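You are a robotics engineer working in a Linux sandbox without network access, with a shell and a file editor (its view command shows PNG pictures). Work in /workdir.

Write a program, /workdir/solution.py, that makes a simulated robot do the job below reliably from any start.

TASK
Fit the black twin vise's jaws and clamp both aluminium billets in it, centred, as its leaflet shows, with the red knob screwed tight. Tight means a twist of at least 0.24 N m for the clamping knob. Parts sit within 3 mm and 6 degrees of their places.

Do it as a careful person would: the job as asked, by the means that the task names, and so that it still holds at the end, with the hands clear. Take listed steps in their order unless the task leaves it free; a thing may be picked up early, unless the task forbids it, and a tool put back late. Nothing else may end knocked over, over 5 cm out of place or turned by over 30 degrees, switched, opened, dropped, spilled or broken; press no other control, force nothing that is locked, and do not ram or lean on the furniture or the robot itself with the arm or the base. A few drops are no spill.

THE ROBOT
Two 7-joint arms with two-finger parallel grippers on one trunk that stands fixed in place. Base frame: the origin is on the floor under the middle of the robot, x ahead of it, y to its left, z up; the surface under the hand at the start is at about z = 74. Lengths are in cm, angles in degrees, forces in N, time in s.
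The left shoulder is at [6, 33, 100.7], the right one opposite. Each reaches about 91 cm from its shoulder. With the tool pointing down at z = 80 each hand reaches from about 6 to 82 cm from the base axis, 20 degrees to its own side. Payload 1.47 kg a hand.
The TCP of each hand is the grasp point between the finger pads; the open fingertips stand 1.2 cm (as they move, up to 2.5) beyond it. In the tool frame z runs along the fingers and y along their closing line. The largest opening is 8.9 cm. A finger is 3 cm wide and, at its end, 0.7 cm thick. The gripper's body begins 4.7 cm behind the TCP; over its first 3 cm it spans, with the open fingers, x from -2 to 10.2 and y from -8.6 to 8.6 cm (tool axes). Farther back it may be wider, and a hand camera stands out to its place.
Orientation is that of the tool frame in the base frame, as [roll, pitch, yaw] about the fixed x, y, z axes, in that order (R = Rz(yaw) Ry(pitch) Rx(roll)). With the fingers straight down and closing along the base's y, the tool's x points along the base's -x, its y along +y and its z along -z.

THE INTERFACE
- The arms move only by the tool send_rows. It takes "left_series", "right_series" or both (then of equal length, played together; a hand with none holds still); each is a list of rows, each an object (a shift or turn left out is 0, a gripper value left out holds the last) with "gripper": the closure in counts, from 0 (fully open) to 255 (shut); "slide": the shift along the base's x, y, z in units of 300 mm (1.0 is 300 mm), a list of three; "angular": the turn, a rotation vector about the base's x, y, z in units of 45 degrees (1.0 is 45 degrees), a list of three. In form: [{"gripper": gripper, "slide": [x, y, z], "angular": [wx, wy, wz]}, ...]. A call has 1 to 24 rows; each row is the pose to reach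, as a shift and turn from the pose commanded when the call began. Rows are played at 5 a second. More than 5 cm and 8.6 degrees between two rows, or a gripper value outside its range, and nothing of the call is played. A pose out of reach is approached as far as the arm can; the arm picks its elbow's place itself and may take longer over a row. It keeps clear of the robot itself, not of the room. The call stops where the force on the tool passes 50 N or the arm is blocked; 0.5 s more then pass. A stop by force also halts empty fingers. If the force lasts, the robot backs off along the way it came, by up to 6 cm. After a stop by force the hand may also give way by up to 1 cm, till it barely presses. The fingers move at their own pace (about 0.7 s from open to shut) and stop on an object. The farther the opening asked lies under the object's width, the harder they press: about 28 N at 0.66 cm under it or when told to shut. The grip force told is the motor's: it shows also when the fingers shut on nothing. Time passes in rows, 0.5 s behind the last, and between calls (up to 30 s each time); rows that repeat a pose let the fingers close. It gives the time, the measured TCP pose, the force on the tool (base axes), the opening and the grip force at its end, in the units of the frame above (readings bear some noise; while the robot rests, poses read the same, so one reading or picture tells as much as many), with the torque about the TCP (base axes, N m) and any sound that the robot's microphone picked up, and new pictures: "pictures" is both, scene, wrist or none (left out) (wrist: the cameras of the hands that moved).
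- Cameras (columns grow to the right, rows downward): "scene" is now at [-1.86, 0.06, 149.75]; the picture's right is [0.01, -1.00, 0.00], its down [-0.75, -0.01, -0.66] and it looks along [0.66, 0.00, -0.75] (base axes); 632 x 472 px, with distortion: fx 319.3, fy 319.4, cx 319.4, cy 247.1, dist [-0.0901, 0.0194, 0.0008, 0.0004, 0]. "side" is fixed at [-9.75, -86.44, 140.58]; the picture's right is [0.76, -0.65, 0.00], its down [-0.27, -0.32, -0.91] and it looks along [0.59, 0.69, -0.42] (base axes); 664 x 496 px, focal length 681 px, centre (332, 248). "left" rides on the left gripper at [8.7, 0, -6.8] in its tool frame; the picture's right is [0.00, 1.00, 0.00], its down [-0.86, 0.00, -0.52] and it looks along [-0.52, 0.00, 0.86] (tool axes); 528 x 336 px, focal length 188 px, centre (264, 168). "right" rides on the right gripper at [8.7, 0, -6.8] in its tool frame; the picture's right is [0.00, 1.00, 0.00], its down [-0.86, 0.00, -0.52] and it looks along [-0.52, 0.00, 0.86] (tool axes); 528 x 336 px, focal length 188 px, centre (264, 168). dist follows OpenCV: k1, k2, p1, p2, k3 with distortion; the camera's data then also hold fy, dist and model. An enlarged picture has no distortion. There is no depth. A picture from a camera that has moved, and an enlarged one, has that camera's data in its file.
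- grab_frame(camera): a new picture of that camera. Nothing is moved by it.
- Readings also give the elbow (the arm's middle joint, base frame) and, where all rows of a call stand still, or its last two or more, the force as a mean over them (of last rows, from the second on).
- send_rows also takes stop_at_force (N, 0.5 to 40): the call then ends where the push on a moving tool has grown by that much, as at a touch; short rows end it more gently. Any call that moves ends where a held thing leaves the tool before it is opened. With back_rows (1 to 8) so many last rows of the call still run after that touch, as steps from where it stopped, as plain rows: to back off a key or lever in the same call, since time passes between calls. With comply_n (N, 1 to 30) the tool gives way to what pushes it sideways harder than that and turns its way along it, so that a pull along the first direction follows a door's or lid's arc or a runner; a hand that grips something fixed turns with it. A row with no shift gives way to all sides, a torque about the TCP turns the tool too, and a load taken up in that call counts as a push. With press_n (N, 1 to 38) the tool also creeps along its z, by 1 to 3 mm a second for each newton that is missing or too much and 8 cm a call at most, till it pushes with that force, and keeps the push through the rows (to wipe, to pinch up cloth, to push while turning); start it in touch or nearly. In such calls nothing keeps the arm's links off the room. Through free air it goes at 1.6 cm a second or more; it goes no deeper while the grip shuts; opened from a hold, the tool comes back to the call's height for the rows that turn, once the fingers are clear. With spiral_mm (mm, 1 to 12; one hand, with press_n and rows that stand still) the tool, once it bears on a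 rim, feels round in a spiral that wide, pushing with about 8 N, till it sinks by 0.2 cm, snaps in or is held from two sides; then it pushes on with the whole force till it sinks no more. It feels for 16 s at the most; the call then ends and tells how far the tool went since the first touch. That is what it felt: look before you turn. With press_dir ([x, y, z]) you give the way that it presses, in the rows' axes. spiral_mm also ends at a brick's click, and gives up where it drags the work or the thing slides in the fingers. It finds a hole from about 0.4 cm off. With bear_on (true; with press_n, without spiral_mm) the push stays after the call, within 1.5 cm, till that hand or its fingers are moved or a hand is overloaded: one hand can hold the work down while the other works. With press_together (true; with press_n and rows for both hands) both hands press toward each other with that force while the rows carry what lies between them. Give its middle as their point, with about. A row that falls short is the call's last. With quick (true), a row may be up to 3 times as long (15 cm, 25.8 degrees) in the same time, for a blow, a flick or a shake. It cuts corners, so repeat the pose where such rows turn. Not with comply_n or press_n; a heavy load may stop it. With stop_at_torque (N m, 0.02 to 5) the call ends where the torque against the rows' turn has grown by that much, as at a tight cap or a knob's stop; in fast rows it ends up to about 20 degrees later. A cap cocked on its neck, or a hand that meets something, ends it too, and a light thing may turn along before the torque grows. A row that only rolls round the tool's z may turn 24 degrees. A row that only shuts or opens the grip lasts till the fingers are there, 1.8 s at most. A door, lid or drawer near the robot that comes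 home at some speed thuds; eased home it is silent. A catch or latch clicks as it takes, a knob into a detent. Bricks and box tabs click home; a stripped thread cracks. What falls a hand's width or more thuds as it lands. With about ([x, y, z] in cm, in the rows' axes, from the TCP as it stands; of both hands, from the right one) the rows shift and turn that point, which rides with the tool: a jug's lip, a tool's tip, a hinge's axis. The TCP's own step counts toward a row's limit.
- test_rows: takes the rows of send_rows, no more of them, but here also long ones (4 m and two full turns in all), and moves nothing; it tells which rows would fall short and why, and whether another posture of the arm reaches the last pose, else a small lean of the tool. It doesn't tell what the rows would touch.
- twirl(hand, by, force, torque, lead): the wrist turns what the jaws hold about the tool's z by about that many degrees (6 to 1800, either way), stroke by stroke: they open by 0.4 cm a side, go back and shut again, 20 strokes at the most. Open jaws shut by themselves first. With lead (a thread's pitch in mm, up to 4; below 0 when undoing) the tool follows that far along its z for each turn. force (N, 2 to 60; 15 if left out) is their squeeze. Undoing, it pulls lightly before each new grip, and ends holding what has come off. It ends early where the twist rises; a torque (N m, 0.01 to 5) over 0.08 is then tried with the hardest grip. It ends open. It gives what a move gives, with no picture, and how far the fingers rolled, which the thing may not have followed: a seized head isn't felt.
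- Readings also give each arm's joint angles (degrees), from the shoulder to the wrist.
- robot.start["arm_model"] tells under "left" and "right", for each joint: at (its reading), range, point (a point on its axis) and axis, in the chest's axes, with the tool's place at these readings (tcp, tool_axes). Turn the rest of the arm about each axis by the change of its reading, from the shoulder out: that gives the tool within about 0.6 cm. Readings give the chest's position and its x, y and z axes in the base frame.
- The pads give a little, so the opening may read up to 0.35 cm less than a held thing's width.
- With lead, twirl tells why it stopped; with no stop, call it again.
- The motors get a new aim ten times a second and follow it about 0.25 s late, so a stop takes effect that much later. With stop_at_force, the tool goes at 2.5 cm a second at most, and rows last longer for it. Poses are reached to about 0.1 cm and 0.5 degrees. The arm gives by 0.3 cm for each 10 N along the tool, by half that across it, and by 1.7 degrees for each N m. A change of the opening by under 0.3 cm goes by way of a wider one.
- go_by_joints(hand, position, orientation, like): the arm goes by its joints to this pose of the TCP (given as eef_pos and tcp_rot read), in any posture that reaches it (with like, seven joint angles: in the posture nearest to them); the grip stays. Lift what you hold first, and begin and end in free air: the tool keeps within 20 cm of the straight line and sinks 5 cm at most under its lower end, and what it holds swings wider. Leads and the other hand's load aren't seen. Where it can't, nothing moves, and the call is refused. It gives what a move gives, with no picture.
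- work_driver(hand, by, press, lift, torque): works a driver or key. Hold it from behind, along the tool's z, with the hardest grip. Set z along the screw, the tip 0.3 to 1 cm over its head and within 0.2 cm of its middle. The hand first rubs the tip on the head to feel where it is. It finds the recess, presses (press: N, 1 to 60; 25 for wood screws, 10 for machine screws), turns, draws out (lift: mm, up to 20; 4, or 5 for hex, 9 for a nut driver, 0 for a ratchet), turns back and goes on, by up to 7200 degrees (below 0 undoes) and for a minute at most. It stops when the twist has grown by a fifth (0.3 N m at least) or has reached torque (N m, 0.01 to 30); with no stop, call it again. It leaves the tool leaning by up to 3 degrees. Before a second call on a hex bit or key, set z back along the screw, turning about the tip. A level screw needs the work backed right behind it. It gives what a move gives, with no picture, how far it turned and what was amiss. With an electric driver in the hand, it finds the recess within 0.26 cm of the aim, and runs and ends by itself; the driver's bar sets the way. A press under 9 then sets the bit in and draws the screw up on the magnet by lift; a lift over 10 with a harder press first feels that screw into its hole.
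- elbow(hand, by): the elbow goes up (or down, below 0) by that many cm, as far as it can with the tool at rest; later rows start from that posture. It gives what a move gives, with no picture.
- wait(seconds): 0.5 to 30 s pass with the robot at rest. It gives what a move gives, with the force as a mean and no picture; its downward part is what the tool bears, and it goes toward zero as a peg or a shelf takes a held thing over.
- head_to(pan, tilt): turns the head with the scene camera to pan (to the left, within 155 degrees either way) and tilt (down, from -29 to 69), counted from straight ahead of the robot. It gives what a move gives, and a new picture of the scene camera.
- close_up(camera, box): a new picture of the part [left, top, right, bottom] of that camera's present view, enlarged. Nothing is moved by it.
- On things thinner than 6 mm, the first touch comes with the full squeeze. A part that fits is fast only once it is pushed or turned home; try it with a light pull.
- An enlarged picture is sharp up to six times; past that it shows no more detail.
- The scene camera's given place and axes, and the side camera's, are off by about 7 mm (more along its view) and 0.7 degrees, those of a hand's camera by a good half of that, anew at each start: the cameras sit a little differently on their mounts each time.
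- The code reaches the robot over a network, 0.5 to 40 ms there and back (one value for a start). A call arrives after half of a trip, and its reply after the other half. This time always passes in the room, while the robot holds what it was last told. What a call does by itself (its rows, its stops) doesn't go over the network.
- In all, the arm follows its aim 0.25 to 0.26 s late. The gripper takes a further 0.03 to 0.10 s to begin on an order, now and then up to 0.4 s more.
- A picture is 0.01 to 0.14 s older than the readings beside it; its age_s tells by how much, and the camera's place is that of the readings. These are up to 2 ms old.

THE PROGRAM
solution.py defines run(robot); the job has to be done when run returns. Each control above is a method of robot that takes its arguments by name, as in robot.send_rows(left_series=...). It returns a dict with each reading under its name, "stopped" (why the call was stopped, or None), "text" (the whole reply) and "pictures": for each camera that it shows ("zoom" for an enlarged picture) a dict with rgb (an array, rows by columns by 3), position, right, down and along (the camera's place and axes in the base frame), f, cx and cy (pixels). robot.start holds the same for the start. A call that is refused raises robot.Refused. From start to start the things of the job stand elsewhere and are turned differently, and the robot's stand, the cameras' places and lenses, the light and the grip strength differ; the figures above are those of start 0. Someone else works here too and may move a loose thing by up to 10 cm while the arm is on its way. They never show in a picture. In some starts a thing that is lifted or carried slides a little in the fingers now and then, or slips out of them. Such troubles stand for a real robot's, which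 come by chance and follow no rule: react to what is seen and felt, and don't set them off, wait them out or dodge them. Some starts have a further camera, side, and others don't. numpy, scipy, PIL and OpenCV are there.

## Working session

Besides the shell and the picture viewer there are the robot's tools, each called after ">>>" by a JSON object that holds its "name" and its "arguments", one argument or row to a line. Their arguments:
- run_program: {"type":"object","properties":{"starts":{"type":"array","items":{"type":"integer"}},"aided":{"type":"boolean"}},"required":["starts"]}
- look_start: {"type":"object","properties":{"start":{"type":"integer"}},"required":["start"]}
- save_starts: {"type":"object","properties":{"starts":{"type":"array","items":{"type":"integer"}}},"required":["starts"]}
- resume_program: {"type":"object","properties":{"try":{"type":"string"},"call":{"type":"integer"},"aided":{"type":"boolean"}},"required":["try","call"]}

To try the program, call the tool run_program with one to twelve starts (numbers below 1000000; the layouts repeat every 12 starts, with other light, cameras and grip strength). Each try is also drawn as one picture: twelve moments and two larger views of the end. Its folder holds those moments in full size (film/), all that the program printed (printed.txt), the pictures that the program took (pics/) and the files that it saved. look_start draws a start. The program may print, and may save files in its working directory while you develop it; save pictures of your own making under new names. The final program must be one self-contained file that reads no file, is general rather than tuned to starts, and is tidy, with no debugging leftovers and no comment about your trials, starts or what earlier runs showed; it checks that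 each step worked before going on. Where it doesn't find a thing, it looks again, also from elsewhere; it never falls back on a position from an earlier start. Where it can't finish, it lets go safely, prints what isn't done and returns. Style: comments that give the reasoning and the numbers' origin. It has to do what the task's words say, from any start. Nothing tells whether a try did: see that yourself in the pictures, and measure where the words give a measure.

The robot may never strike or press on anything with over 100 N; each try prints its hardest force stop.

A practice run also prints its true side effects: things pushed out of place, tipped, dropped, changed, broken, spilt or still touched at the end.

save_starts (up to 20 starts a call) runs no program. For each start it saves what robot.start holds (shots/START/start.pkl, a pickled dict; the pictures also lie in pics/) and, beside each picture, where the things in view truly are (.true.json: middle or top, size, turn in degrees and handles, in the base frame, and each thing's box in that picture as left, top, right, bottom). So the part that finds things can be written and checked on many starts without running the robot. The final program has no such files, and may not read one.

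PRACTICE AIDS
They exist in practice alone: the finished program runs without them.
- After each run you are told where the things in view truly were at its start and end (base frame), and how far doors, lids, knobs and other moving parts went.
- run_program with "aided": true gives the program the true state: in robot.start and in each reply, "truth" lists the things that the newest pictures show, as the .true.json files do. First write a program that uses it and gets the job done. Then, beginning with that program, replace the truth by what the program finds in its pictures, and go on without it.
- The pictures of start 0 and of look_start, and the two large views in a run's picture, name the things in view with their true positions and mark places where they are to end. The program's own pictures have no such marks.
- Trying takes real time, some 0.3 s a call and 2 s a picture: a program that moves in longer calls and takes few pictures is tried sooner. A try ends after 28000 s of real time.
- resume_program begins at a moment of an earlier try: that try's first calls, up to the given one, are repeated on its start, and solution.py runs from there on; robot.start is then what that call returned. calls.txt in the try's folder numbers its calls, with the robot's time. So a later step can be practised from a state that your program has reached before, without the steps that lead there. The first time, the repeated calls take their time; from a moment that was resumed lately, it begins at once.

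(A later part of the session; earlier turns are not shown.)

```bash
cd /workdir && cat src/70_robot.py src/75_dev.py src/80_bench.py
```

```text
# ---------------------------------------------------------------------------
# The robot
# ---------------------------------------------------------------------------

def given_pose(picture):
    axes = np.c_[picture["right"], picture["down"], picture["along"]]
    return frame(picture["position"], Rotation.from_matrix(axes).as_matrix())


class Rig:
    """The robot's controls, its newest readings and its cameras."""

    def __init__(self, robot):
        self.robot, self.readings = robot, dict(robot.start)
        self.calibration = Calibration({"scene": np.eye(4), "left": CAMERA_MOUNT, "right": CAMERA_MOUNT})

    def call(self, control, **arguments):
        reply = getattr(self.robot, control)(**arguments)
        self.readings.update(reply)
        return reply

    def tool(self, side):
        axes = Rotation.from_euler("xyz", self.readings[side + "_tcp_rot"], degrees=True).as_matrix()
        return frame(self.readings[side + "_eef_pos"], axes)

    def view(self, camera, box=None):
        if box is None:
            picture = self.call("grab_frame", camera=camera)["pictures"][camera]
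        else:
            picture = self.call("close_up", camera=camera, box=[int(edge) for edge in box])["pictures"]["zoom"]
        carrier = given_pose(picture) if camera == "scene" else self.tool(camera)
        return View(picture["rgb"], picture["f"], (picture["cx"], picture["cy"]),
                    carrier @ self.calibration.mounts[camera])

    def close_up(self, camera, whole, points):
        """The points enlarged, by no more than the six times that stay sharp."""
        low, high = whole.box(points, 4)
        size = np.maximum(high - low, whole.size // 5)
        low = np.clip((low + high - size) // 2, 0, whole.size - size)
        return self.view(camera, np.r_[low, low + size])

    def panorama(self):
        """The work area from the head, put together from close-ups."""
        whole = self.view("scene")
        low, high = whole.box(block(WORK_X, WORK_Y, [TABLE_Z]), 0)
        size = whole.size * 2 // 11
        counts = np.ceil((high - low) / (size - 4)).astype(int)
        corners = grid(*map(np.linspace, low, high - size, counts)).reshape(-1, 2)
        tiles = [self.view("scene", np.r_[corner, corner + size]) for corner in corners]
        focal = tiles[0].focal
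        centre = np.max([tile.centre * focal / tile.focal for tile in tiles], 0)
        extent = np.max([centre + (tile.size - tile.centre) * focal / tile.focal for tile in tiles], 0)
        rgb = np.zeros((int(extent[1]), int(extent[0]), 3), np.uint8)
        for tile in tiles:
            scale = focal / tile.focal
            cv2.warpAffine(tile.rgb, np.c_[np.eye(2) * scale, centre - scale * tile.centre],
                           rgb.shape[1::-1], rgb, borderMode=cv2.BORDER_TRANSPARENT)
        return View(rgb, focal, centre + 0.5, tiles[0].pose)


def pointing_down(place, yaw, lean=0.0, toward=0.0):
    """A tool pose with the camera toward yaw and the fingers leaning toward a bearing."""
    return frame(place, turn(turn(UP * toward) @ (0, -lean, 0)) @ turn(UP * yaw) @ np.diag([1, -1, -1]))


class Hand:
    """One arm. aim is the pose last commanded, from which rows count."""

    POSTURE = (-20, -22.5, -12, 125, -5, 77, 4.5)  # joint angles when parked, elbow up

    def __init__(self, rig, side):
        self.rig, self.side, self.aim = rig, side, rig.tool(side)
        chest = frame(rig.readings["chest position"], np.transpose(rig.readings["chest axes"]))
        self.shoulder = apply(chest, rig.readings["arm_model"][side]["point"][0])
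        self.outward = np.sign(self.shoulder[1] - chest[1, 3])
        # Beside the trunk, high over the table's edge and out of the head's sight.
        self.home = pointing_down(self.shoulder + (30, 21 * self.outward, 4.3), 35 * self.outward)
        self.load, self.held = None, None  # the shape in the fingers, and its pose in the tool frame
        self.gap_asked = FULL_GAP

    @property
    def pose(self):
        return self.rig.tool(self.side)

    @property
    def gap(self):
        return self.rig.readings[self.side + "_finger_gap"]

    @property
    def holding(self):
        return self.load is not None and self.gap > self.gap_asked + SQUEEZE / 2

    @property
    def parked(self):
        return norm(offset(self.aim, self.home)) < 0.5

    def lumps(self):
        """What of the hand is in its camera's way: the fingers and the body."""
        return hand_shape(self.gap).lumps_at(self.pose)[:3]

    def look(self, points, margin):
        """A close-up of the points and of what lies within margin of them."""
        around = points[:, None] + block(*[(-margin, margin)] * 3)
        return self.rig.close_up(self.side, self.rig.view(self.side), around.reshape(-1, 3))

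    def send(self, rows, **options):
        reply = self.rig.call("send_rows", **{self.side + "_series": rows}, **options)
        return reply["stopped"] or ("out of reach" if "out of reach" in reply["text"] else None)

    def grip(self, gap):
        self.gap_asked = gap
        self.send([{"gripper": round(255 * float(np.clip(1 - gap / FULL_GAP, 0, 1)))}])

    def play(self, poses, **options):
        """Goes through the poses; returns why it stopped, or None."""
        for first in range(0, len(poses), 20):  # 20 rows turn less than half a turn
            batch = poses[first:first + 20]
            steps = [offset(self.aim, pose) for pose in batch]
            stopped = self.send([{"slide": (step[:3] / 30).tolist(), "angular": (step[3:] / 45).tolist()}
                                 for step in steps], **options)
            if stopped:
                # The command then lies on the rows' line, as far along as the tool got.
                line = [nudged(start, offset(start, end) * share)
                        for start, end in zip([self.aim] + batch, batch) for share in np.linspace(0, 1, 30)]
                self.aim = min(line, key=lambda pose: norm(offset(pose, self.pose) / np.repeat([1, 10], 3)))
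                return stopped
            self.aim = batch[-1]
        return None

    def path(self, start, goal, stride):
        """Poses along a straight line, turning the way that keeps the last joint off its limit."""
        def split(pose):
            lean, out = swing(-UP, pose[:3, 2]), bearing(pose[:3, 3] - self.shoulder)
            return np.r_[pose[:3, 3], lean, out + wrap(bearing(turn(-lean) @ pose[:3, 0]) - out)]

        first, last = split(start), split(goal)
        change = last - first
        count = int(max(norm(change[:3]) / stride, (norm(change[3:6]) + abs(change[6])) / 7.5)) + 1
        return [frame(row[:3], turn(row[3:6])) @ pointing_down((0, 0, 0), row[6])
                for row in np.linspace(first, last, count + 1)[1:]]

    def follow(self, poses):
        stopped = self.play(poses)
        if stopped:
            raise Setback(f"the {self.side} arm stopped: {stopped}")

    def go(self, goal, stride=3.5):
        self.follow([self.drawn_in(pose) for pose in self.path(self.aim, goal, stride)])

    def rise(self, height):
        self.go(raised(self.aim, height), 1.5)

    def feel(self, goal, force, stride=0.4):
        """Goes slowly toward the goal; tells whether a touch of this force ended the move."""
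        return self.play(self.path(self.aim, goal, stride), stop_at_force=force) is not None

    def feel_round(self):
        """Presses down lightly and circles, 3 mm wide at most, till the load drops into its guide."""
        self.send([{}] * 3, press_n=10, spiral_mm=3, press_dir=[0, 0, -1])
        self.aim = self.pose

    def release(self):
        self.grip(self.gap + SLACK)
        self.load = None
        self.rise(5)

    def drawn_in(self, pose):
        """The pose, moved toward the shoulder if the arm would be too short for it."""
        out = (pose[:3, 3] - self.shoulder) * [1, 1, 0]
        short = max(arm_stretch(pose, self.shoulder)[0] - ARM_REACH - 0.5, 0)
        return frame(-1.1 * short * out / norm(out)) @ pose

    def travel(self, goal, relief):
        """Goes straight to the goal, but as much higher as it takes to pass over everything."""
        skin, above = hand_shape(self.gap).skin(1.2), 3.0
        if self.load:
            skin, above = np.r_[skin, apply(self.held, self.load.skin(1.2))], 1.2
        poses = [self.aim] + self.path(self.aim, goal, 1.5 if self.load else 3.0)
        for _ in range(2):  # raising a pose costs reach, and drawing it in may call for raising it
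            poses = [self.drawn_in(pose) for pose in poses]
            heights = np.array([pose[2, 3] for pose in poses])
            needs = heights + relief.lack(np.array([apply(pose, skin) for pose in poses]), 1.5) + above
            # The arm lags by a row and cuts corners: be up a row early, and make one hump of all.
            needs = np.maximum(ndimage.maximum_filter1d(needs, 3), heights)
            needs = np.minimum(np.maximum.accumulate(needs), np.maximum.accumulate(needs[::-1])[::-1])
            poses = [raised(pose, lift) for pose, lift in zip(poses, needs - heights)]
        if norm(offset(self.aim, poses[0])) > 0.1:
            self.go(poses[0], 1.5)
        self.follow([pose for start, end in zip(poses, poses[1:]) for pose in self.path(start, end, 3.5)])
        if norm(offset(self.aim, goal)) > 0.01:
            self.go(goal, 1.5)

    def park(self, relief=None):
        if self.parked:
            return
        if relief:
            self.travel(self.home, relief)
        else:
            self.go(self.home)
        # The elbow wanders over many moves, and the reach with it.
        if np.abs(np.subtract(self.rig.readings[self.side + "_joint angles"], self.POSTURE)).max() > 25:
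            self.rig.call("go_by_joints", hand=self.side, position=self.home[:3, 3].tolist(),
                          orientation=[180, 0, float(bearing(self.home[:, 0]))], like=list(self.POSTURE))
import pickle, time
np.set_printoptions(suppress=True, precision=2, linewidth=200)
TRACE, OVER, KEEP, CALLS = [], [], [], [0, 0.0]
def trace(*a):
    TRACE.append('%d %.0fs ' % tuple(CALLS) + ' '.join('%.2f' % x if isinstance(x, (float, np.floating)) else str(x) for x in a))
def overlay(v, fit, cover, hand=None):
    im = (255 * (v.rgb / 255.) ** .75).astype(np.uint8)
    P, runs, n = edges_in_sight(v, fit.shape, fit.pose, cover)
    for a, r in zip(v.pixels(apply(fit.pose, P)), runs):
        cv2.line(im, tuple(((a - r * .2) * 16).astype(int)), tuple(((a + r * .2) * 16).astype(int)), (0, 255, 0), 1, cv2.LINE_AA, 4)
    im = cv2.resize(im, (528, 336))
    cv2.putText(im, '#%d ' % len(OVER) + TRACE[-1][:24], (3, 16), 0, .6, (0, 255, 255), 1)
    OVER.append(im); KEEP.append(dict(rgb=v.rgb, f=v.focal, c=v.centre + .5, cam=v.pose, shape=fit.shape.name, pose=fit.pose, cover=cover, tag=TRACE[-1], args=fit.args, truth=getattr(fit, 'truth', None), tool=hand and hand.pose))
_fit = Fit.__init__
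def _fit2(self, views, shape, guess, play, reach, cover=(), axes=np.eye(3)):
    _fit(self, views, shape, guess, play, reach, cover, axes); self.args = (guess, play, reach, axes)
Fit.__init__ = _fit2
_call = Rig.call
def _call2(self, control, **k):
    r = _call(self, control, **k); CALLS[0] += 1; CALLS[1] = self.readings['t']
    if r.get('stopped') and 'as was asked' not in r['stopped']: trace('STOP', control, r['stopped'])
    for l in r['text'].splitlines():
        if any(w in l.lower() for w in ('sound', 'heard', 'click', 'thud', 'short', 'slid', 'slip', 'left the')): trace('TEXT', l[:200])
    return r
Rig.call = _call2
STATE = []
def dev_state(bench):
    STATE.append(dict(call=CALLS[0], vise=bench.vise, clutter=bench.clutter, beds=dict(bench.beds), mounts=dict(bench.rig.calibration.mounts), loose=[(p.shape.name, p.pose) for p in bench.loose], filled=[(s.shape.name, s.pose) for s in bench.filled]))
def dev_force(hand):
    return np.array(hand.rig.readings[hand.side + "_wrist_force"])
def dev_save():
    open('trace.txt', 'w').write('\n'.join(TRACE) + '\n')
    pickle.dump(dict(over=OVER, keep=KEEP, state=STATE, hunts=HUNTS), open('dev.pkl', 'wb'))
def dev_truth(job, fit):
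    c = apply(fit.pose, (fit.shape.corners.max(0) + fit.shape.corners.min(0)) / 2)
    T = [t for t in job.rig.readings.get('truth') or [] if t['name'] == fit.shape.name]
    if not T: return ''
    t = fit.truth = min(T, key=lambda t: norm(t['centre'] - c))
    return 'err %s tilt %s/%.0f' % (c - t['centre'], t['tilt'], slant(fit.pose[:3, 2]))
HUNTS = []
# ---------------------------------------------------------------------------
# Keeping track of what is where
# ---------------------------------------------------------------------------

class Part:
    """A loose part. It is astray if it lies where or how the head's search does not find it."""

    def __init__(self, shape, pose, astray=False):
        self.shape, self.pose, self.astray = shape, pose, astray
        self.seen_close = False


class Bench:
    """What is known of the table, and the ways to look at it."""

    # Hand poses for calibrating: distance back from the vise, roll, lean, and the lean's bearing.
    # Rolls tell a camera's seat from the vise's place across the tool, leans along it.
    SIGHTINGS = ((3, 145, 10, 0), (0, 70, 32, 60), (8, 65, 0, 0), (2, 0, 20, 0),
                 (0, -70, 32, -60), (3, -110, 10, 0))

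    def __init__(self, rig, hands):
        self.rig, self.hands = rig, hands
        self.beds = {}  # the bed's colour in each camera
        self.clutter = None
        self.loose, self.filled = [], []  # parts and seats

    @property
    def vise(self):
        return self.rig.calibration.vise

    @property
    def table(self):
        return self.vise[2, 3] - BED_HEIGHT

    def things(self, without=None):
        return ([(VISE, self.vise)] + [(seat.shape, self.vise @ seat.pose) for seat in self.filled]
                + [(part.shape, part.pose) for part in self.loose if part is not without])

    def lumps(self, without=None):
        return [lump for shape, pose in self.things(without) for lump in shape.lumps_at(pose)]

    def relief(self, without=None):
        return Relief(self.table, self.clutter, self.things(without))

    def open_seats(self, step):
        return [seat for seat in step if seat not in self.filled]

    def parts(self, shape):
        return [part for part in self.loose if part.shape is shape]

    def take_stock(self):
        """Finds the vise, calibrates the cameras on it and maps the clutter."""
        calibration = self.rig.calibration
        for hand in self.hands:
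            hand.grip(FULL_GAP)
            hand.park()
        for pan in (0, 12, -12):
            self.rig.call("head_to", pan=pan, tilt=47)
            panorama = self.rig.panorama()
            fit = find_vise(panorama)
            if fit:
                break
        else:
            raise GiveUp("the vise was not found")
        calibration.add("scene", panorama, fit)
        self.beds["scene"] = bed_colour(panorama, fit.pose)
        shots = [("scene", panorama, panorama.pose)]
        for hand in self.hands:
            shots += self.tour(hand)
        for camera, view, carrier in shots:
            view.pose = carrier @ calibration.mounts[camera]
        trace("vise", offset(level(68, -3, 80, 90), self.vise), calibration.misses)  # DEV
        self.find_loose(panorama)
        hues = table_hues(panorama, self.beds["scene"], self.table)
        masks = [bare_table(view, self.beds[camera], hues) for camera, view, _ in shots]
        for mask in masks[1:]:
            mask[len(mask) * 5 // 6:] = 0  # the gripper's body mirrors the table
        self.clutter = carve_clutter([view for _, view, _ in shots], masks, self.table, self.things())

    def tour(self, hand):
        """Takes a hand over its half of the table and round the vise; returns its pictures."""
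        shots, beds = [], []
        for x, y in ((56, 38), (74, 24), (58, 22)):
            hand.go(hand.drawn_in(pointing_down((x, y * hand.outward, self.table + 26), 0, 25)))
            shots.append((hand.side, self.rig.view(hand.side), hand.pose))
        out = bearing(self.vise[:3, 3] - hand.shoulder)
        for back, roll, lean, toward in self.SIGHTINGS:
            place = self.vise[:3, 3] - back * turn(UP * out)[:, 0]
            hand.go(hand.drawn_in(pointing_down(place, out + roll, lean, out + toward) @ level(z=-13)))
            whole = self.rig.view(hand.side)
            shots.append((hand.side, whole, hand.pose))
            guess = search(whole, VISE, [raised(self.vise, z) for z in span(2.5, 0.5)],
                           block(span(3.6, 0.15), span(3.6, 0.15), [0]), 0.1, hand.lumps())
            halves = [apply(guess, block(half, (-4.5, 4.5), (0, 1.5))) for half in ((-11.5, 0.5), (-0.5, 11.5))]
            views = [whole] + [self.rig.close_up(hand.side, whole, half) for half in halves]
            for reach in (0.4, 0.12):
                fit = Fit(views, VISE, guess, (1, 1, 1, 1.5, 1.5, 2), reach, hand.lumps())
                guess = fit.pose
            trace("sighting", fit.share)  # DEV
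            if fit.share > 0.55:
                self.rig.calibration.add(hand.side, whole, fit)
                beds.append(bed_colour(whole, fit.pose))
        hand.go(frame((-8, 0, 8)) @ hand.aim)
        hand.park()
        if len(beds) < 3:
            raise GiveUp(f"the {hand.side} camera does not make out the vise")
        self.beds[hand.side] = np.r_[np.min(beds, 0)[0], np.median(beds, 0)[1:]]
        return shots

    def find_loose(self, view):
        """Renews the list of loose parts from the head's view, keeping closer measures that still hold."""
        measured = [part for part in self.loose if part.seen_close and not part.astray]
        self.loose = [part for part in self.loose if part.astray]
        cover = self.lumps()
        for step in STEPS:
            shape = step[0].shape
            count = len(self.open_seats(step)) - len(self.parts(shape))
            fits = find_parts(view, shape, self.beds["scene"], self.table, cover) if count > 0 else []
            for fit in sorted(fits, key=lambda fit: -fit.merit)[:count]:
                trace("found", shape.name, fit.merit, fit.others, offset(np.eye(4), fit.pose)[[0, 1, 5]])  # DEV
                if fit.merit > 0.46:
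                    same = [part for part in measured if part.shape is shape
                            and (np.abs(mismatch(shape, part.pose, fit.pose)) < np.repeat([0.6, 7], 3)).all()]
                    self.loose.append(same[0] if same else Part(shape, fit.pose))

    def survey(self):
        relief = self.relief()
        for hand in self.hands:
            hand.park(relief)
        self.find_loose(self.rig.panorama())

    def look_round(self, place):
        """Close-ups of a place from three sides, and what hides it in each."""
        hand, relief = min(self.hands, key=lambda hand: norm(hand.shoulder - place)), self.relief()
        for other in self.hands:
            if other is not hand:
                other.park(relief)
        hand.grip(FULL_GAP)
        out, skin = bearing(place - hand.shoulder), hand_shape(FULL_GAP).skin(1.2)
        views = []
        for roll in (100, 0, -100):
            pose = hand.drawn_in(pointing_down(place, out + roll, 10, out) @ level(z=-11))
            hand.travel(raised(pose, max(relief.lack(apply(pose, skin), 1.5) + 5, 0)), relief)
            views.append(hand.look(place + block((-5, 5), (-5, 5), [0]), 2))
            views[-1].fingers = hand.lumps()
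        return hand, views

    def look_closely(self, hand, part):
        """Measures the part from just above; it may have been moved while the arm came."""
        view = hand.look(apply(part.pose, part.shape.corners), 1.0)
        cover = self.lumps(part) + hand.lumps()
        fit = stand_fit(view, part.shape, part.pose, 0.8, self.beds[hand.side], cover)
        change = offset(part.pose, fit.pose)
        trace("close", fit.share, fit.others, change); overlay(view, fit, cover)  # DEV
        if fit.share < 0.35:
            part.seen_close = part.astray = False
            raise Setback(f"the {part.shape.name} is not where it was")
        if part.shape is KNOB and abs(part.pose[2, 2]) > 0.99:
            change[5] = 0  # it is round
        part.pose, part.seen_close = nudged(part.pose, change), True
        if norm(change[:3]) > 0.5 or norm(change[3:]) > 6:
            raise Setback(f"the {part.shape.name} lies otherwise than it seemed")

    def check_seat(self, hand, seat):
        """Makes sure that the part just let go sits in its place."""
        shape, pose = seat.shape, self.vise @ seat.pose
        view = hand.look(apply(pose, shape.corners), 1.0)
        cover = self.lumps() + hand.lumps()
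        guess = search(view, shape, [pose], block(span(0.8, 0.05), span(0.8, 0.05), [0]), 0.05, cover)
        fit = Fit([view], shape, guess, (0.3, 0.3, 0.2, 2, 2, 3), 0.3, cover)
        trace("placed", shape.name, fit.share, mismatch(shape, pose, fit.pose), dev_truth(self, fit)); overlay(view, fit, cover)  # DEV
        self.filled.append(seat)
```

```bash
cd /workdir && cat src/90_job.py
```

```text
# ---------------------------------------------------------------------------
# The job
# ---------------------------------------------------------------------------

class Job:
    HOVER = 6.0   # height of the close look over a grasp
    REGRIP = 3.0  # what setting a part down on the way costs, beside the two grasps

    def __init__(self, robot):
        self.rig = Rig(robot)
        self.hands = [Hand(self.rig, side) for side in ("left", "right")]
        self.shoulders = [hand.shoulder for hand in self.hands]
        self.grasps = {shape: Grasps(shape) for shape in LOOKS}
        self.bench = Bench(self.rig, self.hands)

    # -- planning -----------------------------------------------------------

    def plan(self, part, seats):
        """The first leg of the best way to one of the seats, over stops on the table if need be."""
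        grasps, relief = self.grasps[part.shape], self.bench.relief(part)
        start = Stop(grasps, part.pose, self.HOVER, relief, self.shoulders)
        grasps = grasps.pruned(np.isfinite(start.costs).any(0))
        start = Stop(grasps, part.pose, self.HOVER, relief, self.shoulders)
        ends = [Stop(grasps, self.bench.vise @ seat.pose, seat.entry + 1, relief, self.shoulders, seat=seat)
                for seat in seats]
        if part.shape is KNOB:
            # Turning needs the tool on the knob's axis, and the fingertips above the billets.
            tips = grasps.poses[:, 2, 3] - tip_length(grasps.widths)
            ends[0].costs[:, (grasps.poses[:, 2, 2] > -0.999) | (tips < 1.9)] = np.inf
        onward = dict.fromkeys(ends, 0.0)

        def best_from(stop):
            legs = [Leg(grasps, stop, end, rest) for end, rest in onward.items()]
            return min(legs, key=lambda leg: leg.cost)

        if best_from(start).cost > 10:  # a roomy, upright grasp at both ends costs 2 to 8
            stops = [Stop(grasps, pose, self.HOVER, relief, self.shoulders)
                     for pose in self.free_places(part.shape, part.pose, relief)]
            for stop in stops * 3:  # a part on its head is righted by quarter turns
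                onward[stop] = best_from(stop).cost + self.REGRIP
        return best_from(start)

    def free_places(self, shape, pose, relief):
        """Poses on bare table, in easy reach and near the way from this pose, to set a part down in."""
        cells = work_area(self.bench.table, 1.0).reshape(-1, 3)
        crowding = 4 * np.maximum(9 - relief.room(cells, self.bench.table), 0)
        detour = norm(cells - pose[:3, 3], axis=1) + norm(cells - self.bench.vise[:3, 3], axis=1)
        for shoulder in self.shoulders:
            strain = 4 * np.maximum(norm((cells - shoulder)[:, :2], axis=1) - ARM_REACH - 3, 0)
            place = cells[np.argmin(crowding + strain + 0.2 * detour)]
            for rest in rests(shape)[:1 if upright(shape, pose) else None]:
                for yaw in range(0, 360, 45):
                    yield level(*place, yaw) @ rest

    # -- the part in the fingers --------------------------------------------

    def measure_grasp(self, hand, part, leg):
        """How the part sits in the fingers, while it still lies there: its height is known then."""
        closing = hand.pose[:3, 1]
        along = np.cross(closing, UP) / norm(closing[:2])
        axes = np.c_[along, closing, np.cross(along, closing)]
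        # The pads have centred it.
        depths = (apply(part.pose, part.shape.corners) - hand.pose[:3, 3]) @ closing
        planned = (apply(inv(leg.grasp), part.shape.corners))[:, 1]
        guess = frame(closing * (planned - depths).mean()) @ part.pose
        view = hand.look(apply(guess, part.shape.corners), 0.8)
        fit = Fit([view], part.shape, guess, (0.1, 0.005, 0.005, 0.05, 0.05, 0.05), 0.2, hand.lumps(), axes)
        trace("grasp", fit.share, offset(inv(hand.pose) @ guess, inv(hand.pose) @ fit.pose)[:3], dev_truth(self, fit)); overlay(view, fit, hand.lumps(), hand)  # DEV
        hand.load, hand.held = part.shape, inv(hand.pose) @ fit.pose

    def measure_slip(self, hand):
        """Checks the load. Its weight may have drawn it down the pads, or, more rarely, swung it."""
        shape, guess, axes, cover = hand.load, hand.pose @ hand.held, hand.pose[:3, :3], hand.lumps()
        if not hand.holding:
            raise Setback(f"the {shape.name} has slipped out of the fingers")
        view = hand.look(apply(guess, shape.corners), 1.2)
        slid = search(view, shape, [guess], block([0], [0], span(1.0, 0.05) - 0.6), 0.05, cover)
        slid = Fit([view], shape, slid, (0.03, 0.005, 0.2, 0.05, 0.7, 0.05), 0.2, cover, axes)
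        poses = [about(hand.pose[:3, 3], axes[:, 1] * pitch) @ guess for pitch in span(40, 4)]
        swung = search(view, shape, poses, block(span(1.2, 0.1), [0], span(1.2, 0.1)) @ axes.T, 0.06, cover)
        swung = Fit([view], shape, swung, (0.2, 0.005, 0.2, 0.05, 4, 0.05), 0.2, cover, axes)
        fit = swung if swung.share > 1.3 * slid.share and swung.support > 1.3 * slid.support else slid
        trace("held", fit.share, offset(hand.held, inv(hand.pose) @ fit.pose)[[0, 2, 4]], hand.gap, dev_truth(self, fit), "sw", swung.share / slid.share, swung.support / slid.support, offset(hand.held, inv(hand.pose) @ swung.pose)[[0, 2, 4]]); overlay(view, fit, cover, hand)  # DEV
        change = offset(guess, fit.pose)
        if fit.share > 0.3 and (norm(change[:3]) > 0.12 or norm(change[3:]) > 3):  # less is noise
            hand.held = inv(hand.pose) @ fit.pose
            return norm(change[3:])
        return 0.0

    # -- handling -----------------------------------------------------------

    def pick(self, hand, part, leg):
        part.pose = leg.start
        hand.grip(leg.width + SLACK)
        hand.travel(raised(part.pose @ leg.grasp, self.HOVER), self.bench.relief())
        self.bench.look_closely(hand, part)
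        if hand.feel(part.pose @ leg.grasp, 6):
            raise Setback(f"the fingers met something at the {part.shape.name}")
        hand.grip(leg.width - SQUEEZE)
        trace("gripped", hand.gap, dev_force(hand), offset(hand.aim, hand.pose))  # DEV
        if abs(hand.gap - leg.width) > 0.45:  # the knob is 0.3 wider over its ribs
            raise Setback(f"the fingers did not close on the {part.shape.name} as they should")
        self.bench.loose.remove(part)
        self.measure_grasp(hand, part, leg)
        hand.rise(4.5)  # over any other part, wherever it may have been moved
        if not hand.holding:
            raise Setback(f"the {part.shape.name} did not come along")

    def set_down(self, hand, pose):
        hand.travel(raised(pose, 2.0) @ inv(hand.held), self.bench.relief())
        self.measure_slip(hand)
        hand.go(raised(pose, 1.0) @ inv(hand.held), 1.0)
        hand.feel(raised(hand.aim, -2.0), 3, 0.25)
        self.bench.loose.append(Part(hand.load, pose, astray=not upright(hand.load, pose)))
        hand.release()

    def insert(self, hand, seat, pose):
        """Lowers the load into its guides. They have less play than the aim is good for, 0.1 cm."""
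        def proud():
            return (hand.pose @ hand.held)[2, 3] - pose[2, 3] > seat.proud

        hand.travel(raised(pose, seat.entry + 1.2) @ inv(hand.held), self.bench.relief())
        for across in (0, 0.1, -0.1, 0.2, -0.2, 0.3, -0.3) if seat.shape is BILLET else (0, 0.1, -0.1):
            if self.measure_slip(hand) > 8:
                raise Setback(f"the {seat.shape.name} has turned in the fingers")
            tool = pose @ level(x=across) @ inv(hand.held)
            hand.go(raised(tool, seat.entry + 0.4), 1.0)
            touched = hand.feel(raised(tool, -0.6), 6, 0.25)
            trace("down", across, touched, offset(np.eye(4), inv(pose) @ hand.pose @ hand.held), dev_force(hand))  # DEV
            # Circling would drag a billet along the jaws, where nothing holds it.
            if proud() and hand.holding and seat.shape is not BILLET:
                hand.feel_round()
                trace("spiral", offset(np.eye(4), inv(pose) @ hand.pose @ hand.held), dev_force(hand))  # DEV
            if hand.holding and not proud():
                return
            hand.rise(raised(tool, seat.entry + 1.0)[2, 3] - hand.aim[2, 3])
        raise Setback(f"the {seat.shape.name} does not go in")

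    def tighten(self, hand):
        """Screws the knob down the M8 stud, to half again the twist that counts as tight."""
        for _ in range(5):  # a call makes up to three turns
            reply = self.rig.call("twirl", hand=hand.side, by=1800, force=25, torque=0.36, lead=1.25)
            hand.aim, hand.load = hand.pose, None
            trace("twirl", reply.get("fingers rolled"), reply["stopped"], hand.pose[:3, 3], hand.gap)  # DEV
            if reply["stopped"]:
                return "torque asked for" in reply["stopped"]
        return False

    def bring(self, seats):
        """Brings a part to one of the seats, or one leg nearer to it."""
        shape = seats[0].shape
        dev_state(self.bench)  # DEV
        if not self.bench.parts(shape):
            raise GiveUp(f"no {shape.name} is to be found")
        plans = [(part, self.plan(part, seats)) for part in self.bench.parts(shape)]
        part, leg = min(plans, key=lambda plan: plan[1].cost)
        trace("plan", shape.name, leg.cost, leg.hand, leg.width, slant(-(leg.start @ leg.grasp)[:3, 2]), leg.start[:3, 3], leg.end[:3, 3])  # DEV
        if not np.isfinite(leg.cost):
            raise GiveUp(f"no hand can get at the {shape.name}")
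        hand = self.hands[leg.hand]
        self.pick(hand, part, leg)
        if not leg.seat:
            self.set_down(hand, leg.end)
            return
        self.insert(hand, leg.seat, leg.end)
        if shape is SLIDING:
            # Back against the stud's collar, it leaves the billet the most room.
            hand.feel(frame(-0.4 * leg.end[:3, 0]) @ hand.aim, 5, 0.1)
            trace("slid", offset(np.eye(4), inv(leg.end) @ hand.pose @ hand.held), dev_force(hand))  # DEV
        if shape is KNOB:
            self.tighten(hand)
        hand.release()
        self.bench.check_seat(hand, leg.seat)

    def empty(self, hand):
        """Frees a hand after a setback: what it still holds is put back on the table."""
        if hand.holding:
            grasps, relief = self.grasps[hand.load].only(inv(hand.held), hand.gap), self.bench.relief()
            stops = [Stop(grasps, pose, 2, relief, [hand.shoulder])
                     for pose in self.free_places(hand.load, hand.pose @ hand.held, relief)]
            stop = min(stops, key=lambda stop: stop.costs[0, 0])
            self.set_down(hand, stop.ways[stop.choice[0, 0]][0])
        elif not hand.parked:
            hand.release()

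    def run(self):
        self.bench.take_stock()
        for step in STEPS:
            for _ in range(10):
                try:
                    self.bring(self.bench.open_seats(step))
                except Setback as setback:
                    print("Setback:", str(setback)[:150])
                    trace("SETBACK", setback, [(t["name"], t["centre"], t["tilt"]) for t in self.rig.readings.get("truth", []) if t["name"] == step[0].shape.name])  # DEV
                    for hand in self.hands:
                        self.empty(hand)
                self.bench.survey()
                if not self.bench.open_seats(step):
                    break
            else:
                raise GiveUp("too many tries")


def run(robot):
    try:
        Job(robot).run()
    except GiveUp as reason:
        print("Not done:", reason)
    finally:  # DEV
        dev_save()  # DEV
```

View /workdir/start0/pics/000_scene.png

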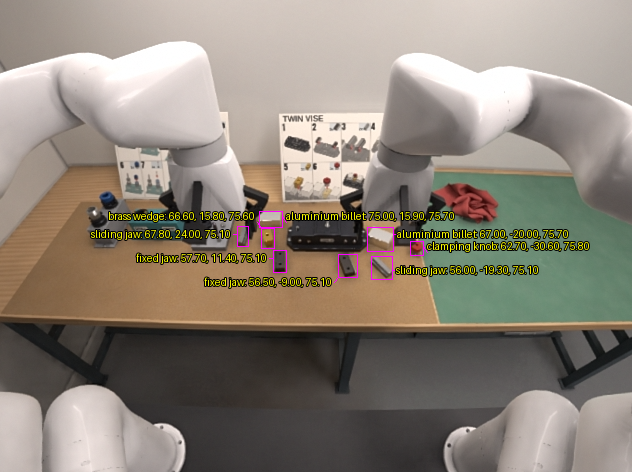

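```bash
cd /workdir && ls tools runs | head -150 && tail -80 solution.py && cat tools/lg.py tools/ov.py tools/off.py
```

```text
runs:
001_start0
003_start2
004_start0
005_start0
006_start0
007_start0
007_start1
007_start10
007_start11
007_start2
007_start3
007_start4
007_start5
007_start6
007_start7
007_start8
007_start9
008_start0
009_start0
010_start0
011_start1
012_start2
012_start3
012_start4
012_start5
012_start6
012_start7
012_start8
012_start9
013_start120
013_start121
013_start122
013_start123
013_start124
013_start125
013_start126
013_start127
013_start128
013_start129
013_start130
013_start131
014_start120
014_start122
014_start123
014_start125
014_start127
014_start129

tools:
calr.pkl
carve.pkl
lg.py
mont.py
off.py
ov.py
slips.py
sol.py
t1.py
t10.py
t11.py
t12.py
t13.py
t14.py
t15.py
t16.py
t17.py
t2.py
t3.py
t4.py
t5.py
t6.py
t7.py
t8.py
t9.py
            hand.feel(frame(-0.4 * leg.end[:3, 0]) @ hand.aim, 5, 0.1)
            trace("slid", offset(np.eye(4), inv(leg.end) @ hand.pose @ hand.held), dev_force(hand))  # DEV
        if shape is KNOB:
            self.tighten(hand)
        hand.release()
        self.bench.check_seat(hand, leg.seat)

    def empty(self, hand):
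        """Frees a hand after a setback: what it still holds is put back on the table."""
        if hand.holding:
            grasps, relief = self.grasps[hand.load].only(inv(hand.held), hand.gap), self.bench.relief()
            stops = [Stop(grasps, pose, 2, relief, [hand.shoulder])
                     for pose in self.free_places(hand.load, hand.pose @ hand.held, relief)]
            stop = min(stops, key=lambda stop: stop.costs[0, 0])
            self.set_down(hand, stop.ways[stop.choice[0, 0]][0])
        elif not hand.parked:
            hand.release()

    def run(self):
        self.bench.take_stock()
        for step in STEPS:
            for _ in range(10):
                try:
                    self.bring(self.bench.open_seats(step))
                except Setback as setback:
                    print("Setback:", str(setback)[:150])
                    trace("SETBACK", setback, [(t["name"], t["centre"], t["tilt"]) for t in self.rig.readings.get("truth", []) if t["name"] == step[0].shape.name])  # DEV
                    for hand in self.hands:
                        self.empty(hand)
                self.bench.survey()
                if not self.bench.open_seats(step):
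                    break
            else:
                raise GiveUp("too many tries")


def run(robot):
    try:
        Job(robot).run()
    except GiveUp as reason:
        print("Not done:", reason)
    finally:  # DEV
        dev_save()  # DEV


def run(robot):
    job = Job(robot); b = job.bench; out = []
    def pack(v): return dict(rgb=v.rgb, f=v.focal, c=v.centre + .5, cam=v.pose, fingers=getattr(v, 'fingers', None))
    try:
        b.take_stock()
        rng = np.random.default_rng(int(abs(robot.start['left_eef_pos'][0]) * 100))
        before = job.rig.panorama(); T0 = job.rig.call('grab_frame', camera='scene')['truth']
        for k in rng.permutation(8):
          part = (parts := globals().setdefault('PARTS', list(b.loose)))[k]
          try:
            g = job.grasps[part.shape]; R = b.relief(part)
            a = Stop(g, part.pose, 6, R, job.shoulders); leg = Leg(g, a, a, 0); hand = job.hands[leg.hand]
            job.pick(hand, part, leg)
            mode = rng.integers(3)
            xy = [(rng.uniform(-9, 9), rng.uniform(-2, 2)), (rng.uniform(-11, 11), rng.choice([-1, 1]) * rng.uniform(4.3, 5.5)), (hand.outward * rng.uniform(11, 12.5), rng.uniform(-3, 3))][mode]
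            place = np.array([68 + xy[1], -3 + xy[0], 90.5 if mode == 0 else 88])
            tool = pointing_down(place, bearing(place - hand.shoulder) + rng.uniform(-90, 90), rng.uniform(10, 30), bearing(place - hand.shoulder) + rng.uniform(-50, 50))
            hand.rise(92 - hand.aim[2, 3]); hand.go(raised(tool, 4)); hand.feel(hand.drawn_in(tool), 4)
            drop = hand.pose @ hand.held
            hand.release(); hand.park()
            after = job.rig.panorama(); T1 = job.rig.call('grab_frame', camera='scene')['truth']
            new = [t for t in T1 if t['name'] == part.shape.name and all(norm(np.subtract(t['centre'], u['centre'])) > 1.5 for u in T0 if u['name'] == t['name'])]
            spot = np.array(new[0]['centre']) if new else np.array([77, drop[1, 3], 75.5])
            spot = spot + np.r_[rng.uniform(-1.5, 1.5, 2), 0]
            keep = b.clutter; b.clutter = np.maximum(keep, 6)
            h, views = b.look_round(spot); b.clutter = keep
            dev_state(b)
            out.append(dict(shape=part.shape.name, state=STATE[-1], drop=drop, spot=spot, side=h.side, views=[pack(v) for v in views], before=pack(before), after=pack(after), truth=job.rig.readings['truth'], T1=T1))
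            h.rise(4); h.park(); before, T0 = after, T1
          except Setback as s:
            print(str(s)[:60])
            for h in job.hands:
                if not h.parked: h.release(); h.rise(6); h.park()
    finally:
        pickle.dump(out, open('drops.pkl', 'wb')); dev_save()
import pickle,numpy as np,cv2,glob
from PIL import Image
def load(n):
    return pickle.load(open(glob.glob(f'/workdir/runs/{int(n):03d}_*/log.pkl')[0],'rb'))
def mont(ims,cols,out,sc=1,labels=None):
    ims=[cv2.resize(np.ascontiguousarray(i),None,fx=sc,fy=sc,interpolation=cv2.INTER_AREA if sc<1 else cv2.INTER_CUBIC) for i in ims]
    ims=[np.dstack([i]*3) if i.ndim==2 else i for i in ims]
    w=max(i.shape[1] for i in ims);h=max(i.shape[0] for i in ims)
    M=np.zeros((h*((len(ims)+cols-1)//cols),w*cols,3),np.uint8)
    for k,i in enumerate(ims):
        i=i.copy()
        if labels is not None: cv2.putText(i,str(labels[k]),(3,14),0,0.45,(0,255,255),1)
        M[(k//cols)*h:(k//cols)*h+i.shape[0],(k%cols)*w:(k%cols)*w+i.shape[1]]=i
    Image.fromarray(M).save('/workdir/v/'+out)
def gam(i,g=0.6): return (255*(i/255.)**g).astype(np.uint8)
def load2(n,s): return pickle.load(open(f'/workdir/runs/{int(n):03d}_start{s}/log.pkl','rb'))
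import sys; from lg import *
d=pickle.load(open(f'/workdir/runs/{int(sys.argv[1]):03d}_start{sys.argv[2]}/dev.pkl','rb'))
I=[int(a) for a in sys.argv[3:]] or range(len(d['over']))
n=len(I); cols=2 if n<=4 else 3 if n<=9 else 4 if n<=16 else 6
mont([d['over'][i] for i in I],cols,'a.png',min(1,3/cols))
from sol import *
from lg import *
np.set_printoptions(suppress=True,precision=2,linewidth=170)
def campose(p):
    U,_,V=np.linalg.svd(np.array([p['right'],p['down'],p['along']]).T); return frame(p['position'],U@V)
def stitched(T):
    f=T[0]['f']; c=np.max([[p['cx']*f/p['f'],p['cy']*f/p['f']] for p in T],0)
    sz=np.max([c+(np.array(p['rgb'].shape[1::-1])-[p['cx'],p['cy']])*f/p['f'] for p in T],0).astype(int)
    W=np.zeros((sz[1],sz[0],3),np.uint8)
    for p in T:
        k=f/p['f']; M=np.array([[k,0,c[0]-.5-k*(p['cx']-.5)],[0,k,c[1]-.5-k*(p['cy']-.5)]])
        cv2.warpAffine(p['rgb'],M,tuple(sz),W,borderMode=cv2.BORDER_TRANSPARENT)
    return View(W,f,c,campose(T[0]))
def tcp(p):
    r=p['read'];h=p['cam']; return frame(r[h+'_eef_pos'],Rotation.from_euler('xyz',r[h+'_tcp_rot'],degrees=True).as_matrix())
def drawon(im,v,shape,T,cover=(),col=(0,255,0),sc=1):
    P,runs,n=edges_in_sight(v,shape,T,cover); m=v.pixels(apply(T,P))
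    for a,r in zip(m,runs):
        cv2.line(im,tuple((((a-r*.25+.5)*sc-.5)*16).astype(int)),tuple((((a+r*.25+.5)*sc-.5)*16).astype(int)),col,1,cv2.LINE_AA,4)
    return im
def truepose(t):
    n=t['name']; sh={s.name:s for s in (FIXED,SLIDING,BILLET,WEDGE,KNOB)}.get(n)
    if sh is None: return None,None
    T=level(*t['centre'][:2],t['foot_top_z'][0],t['yaw']+(180 if sh is FIXED else 0))
    return sh,T@level(-(sh.corners[:,0].max()+sh.corners[:,0].min())/2)
```

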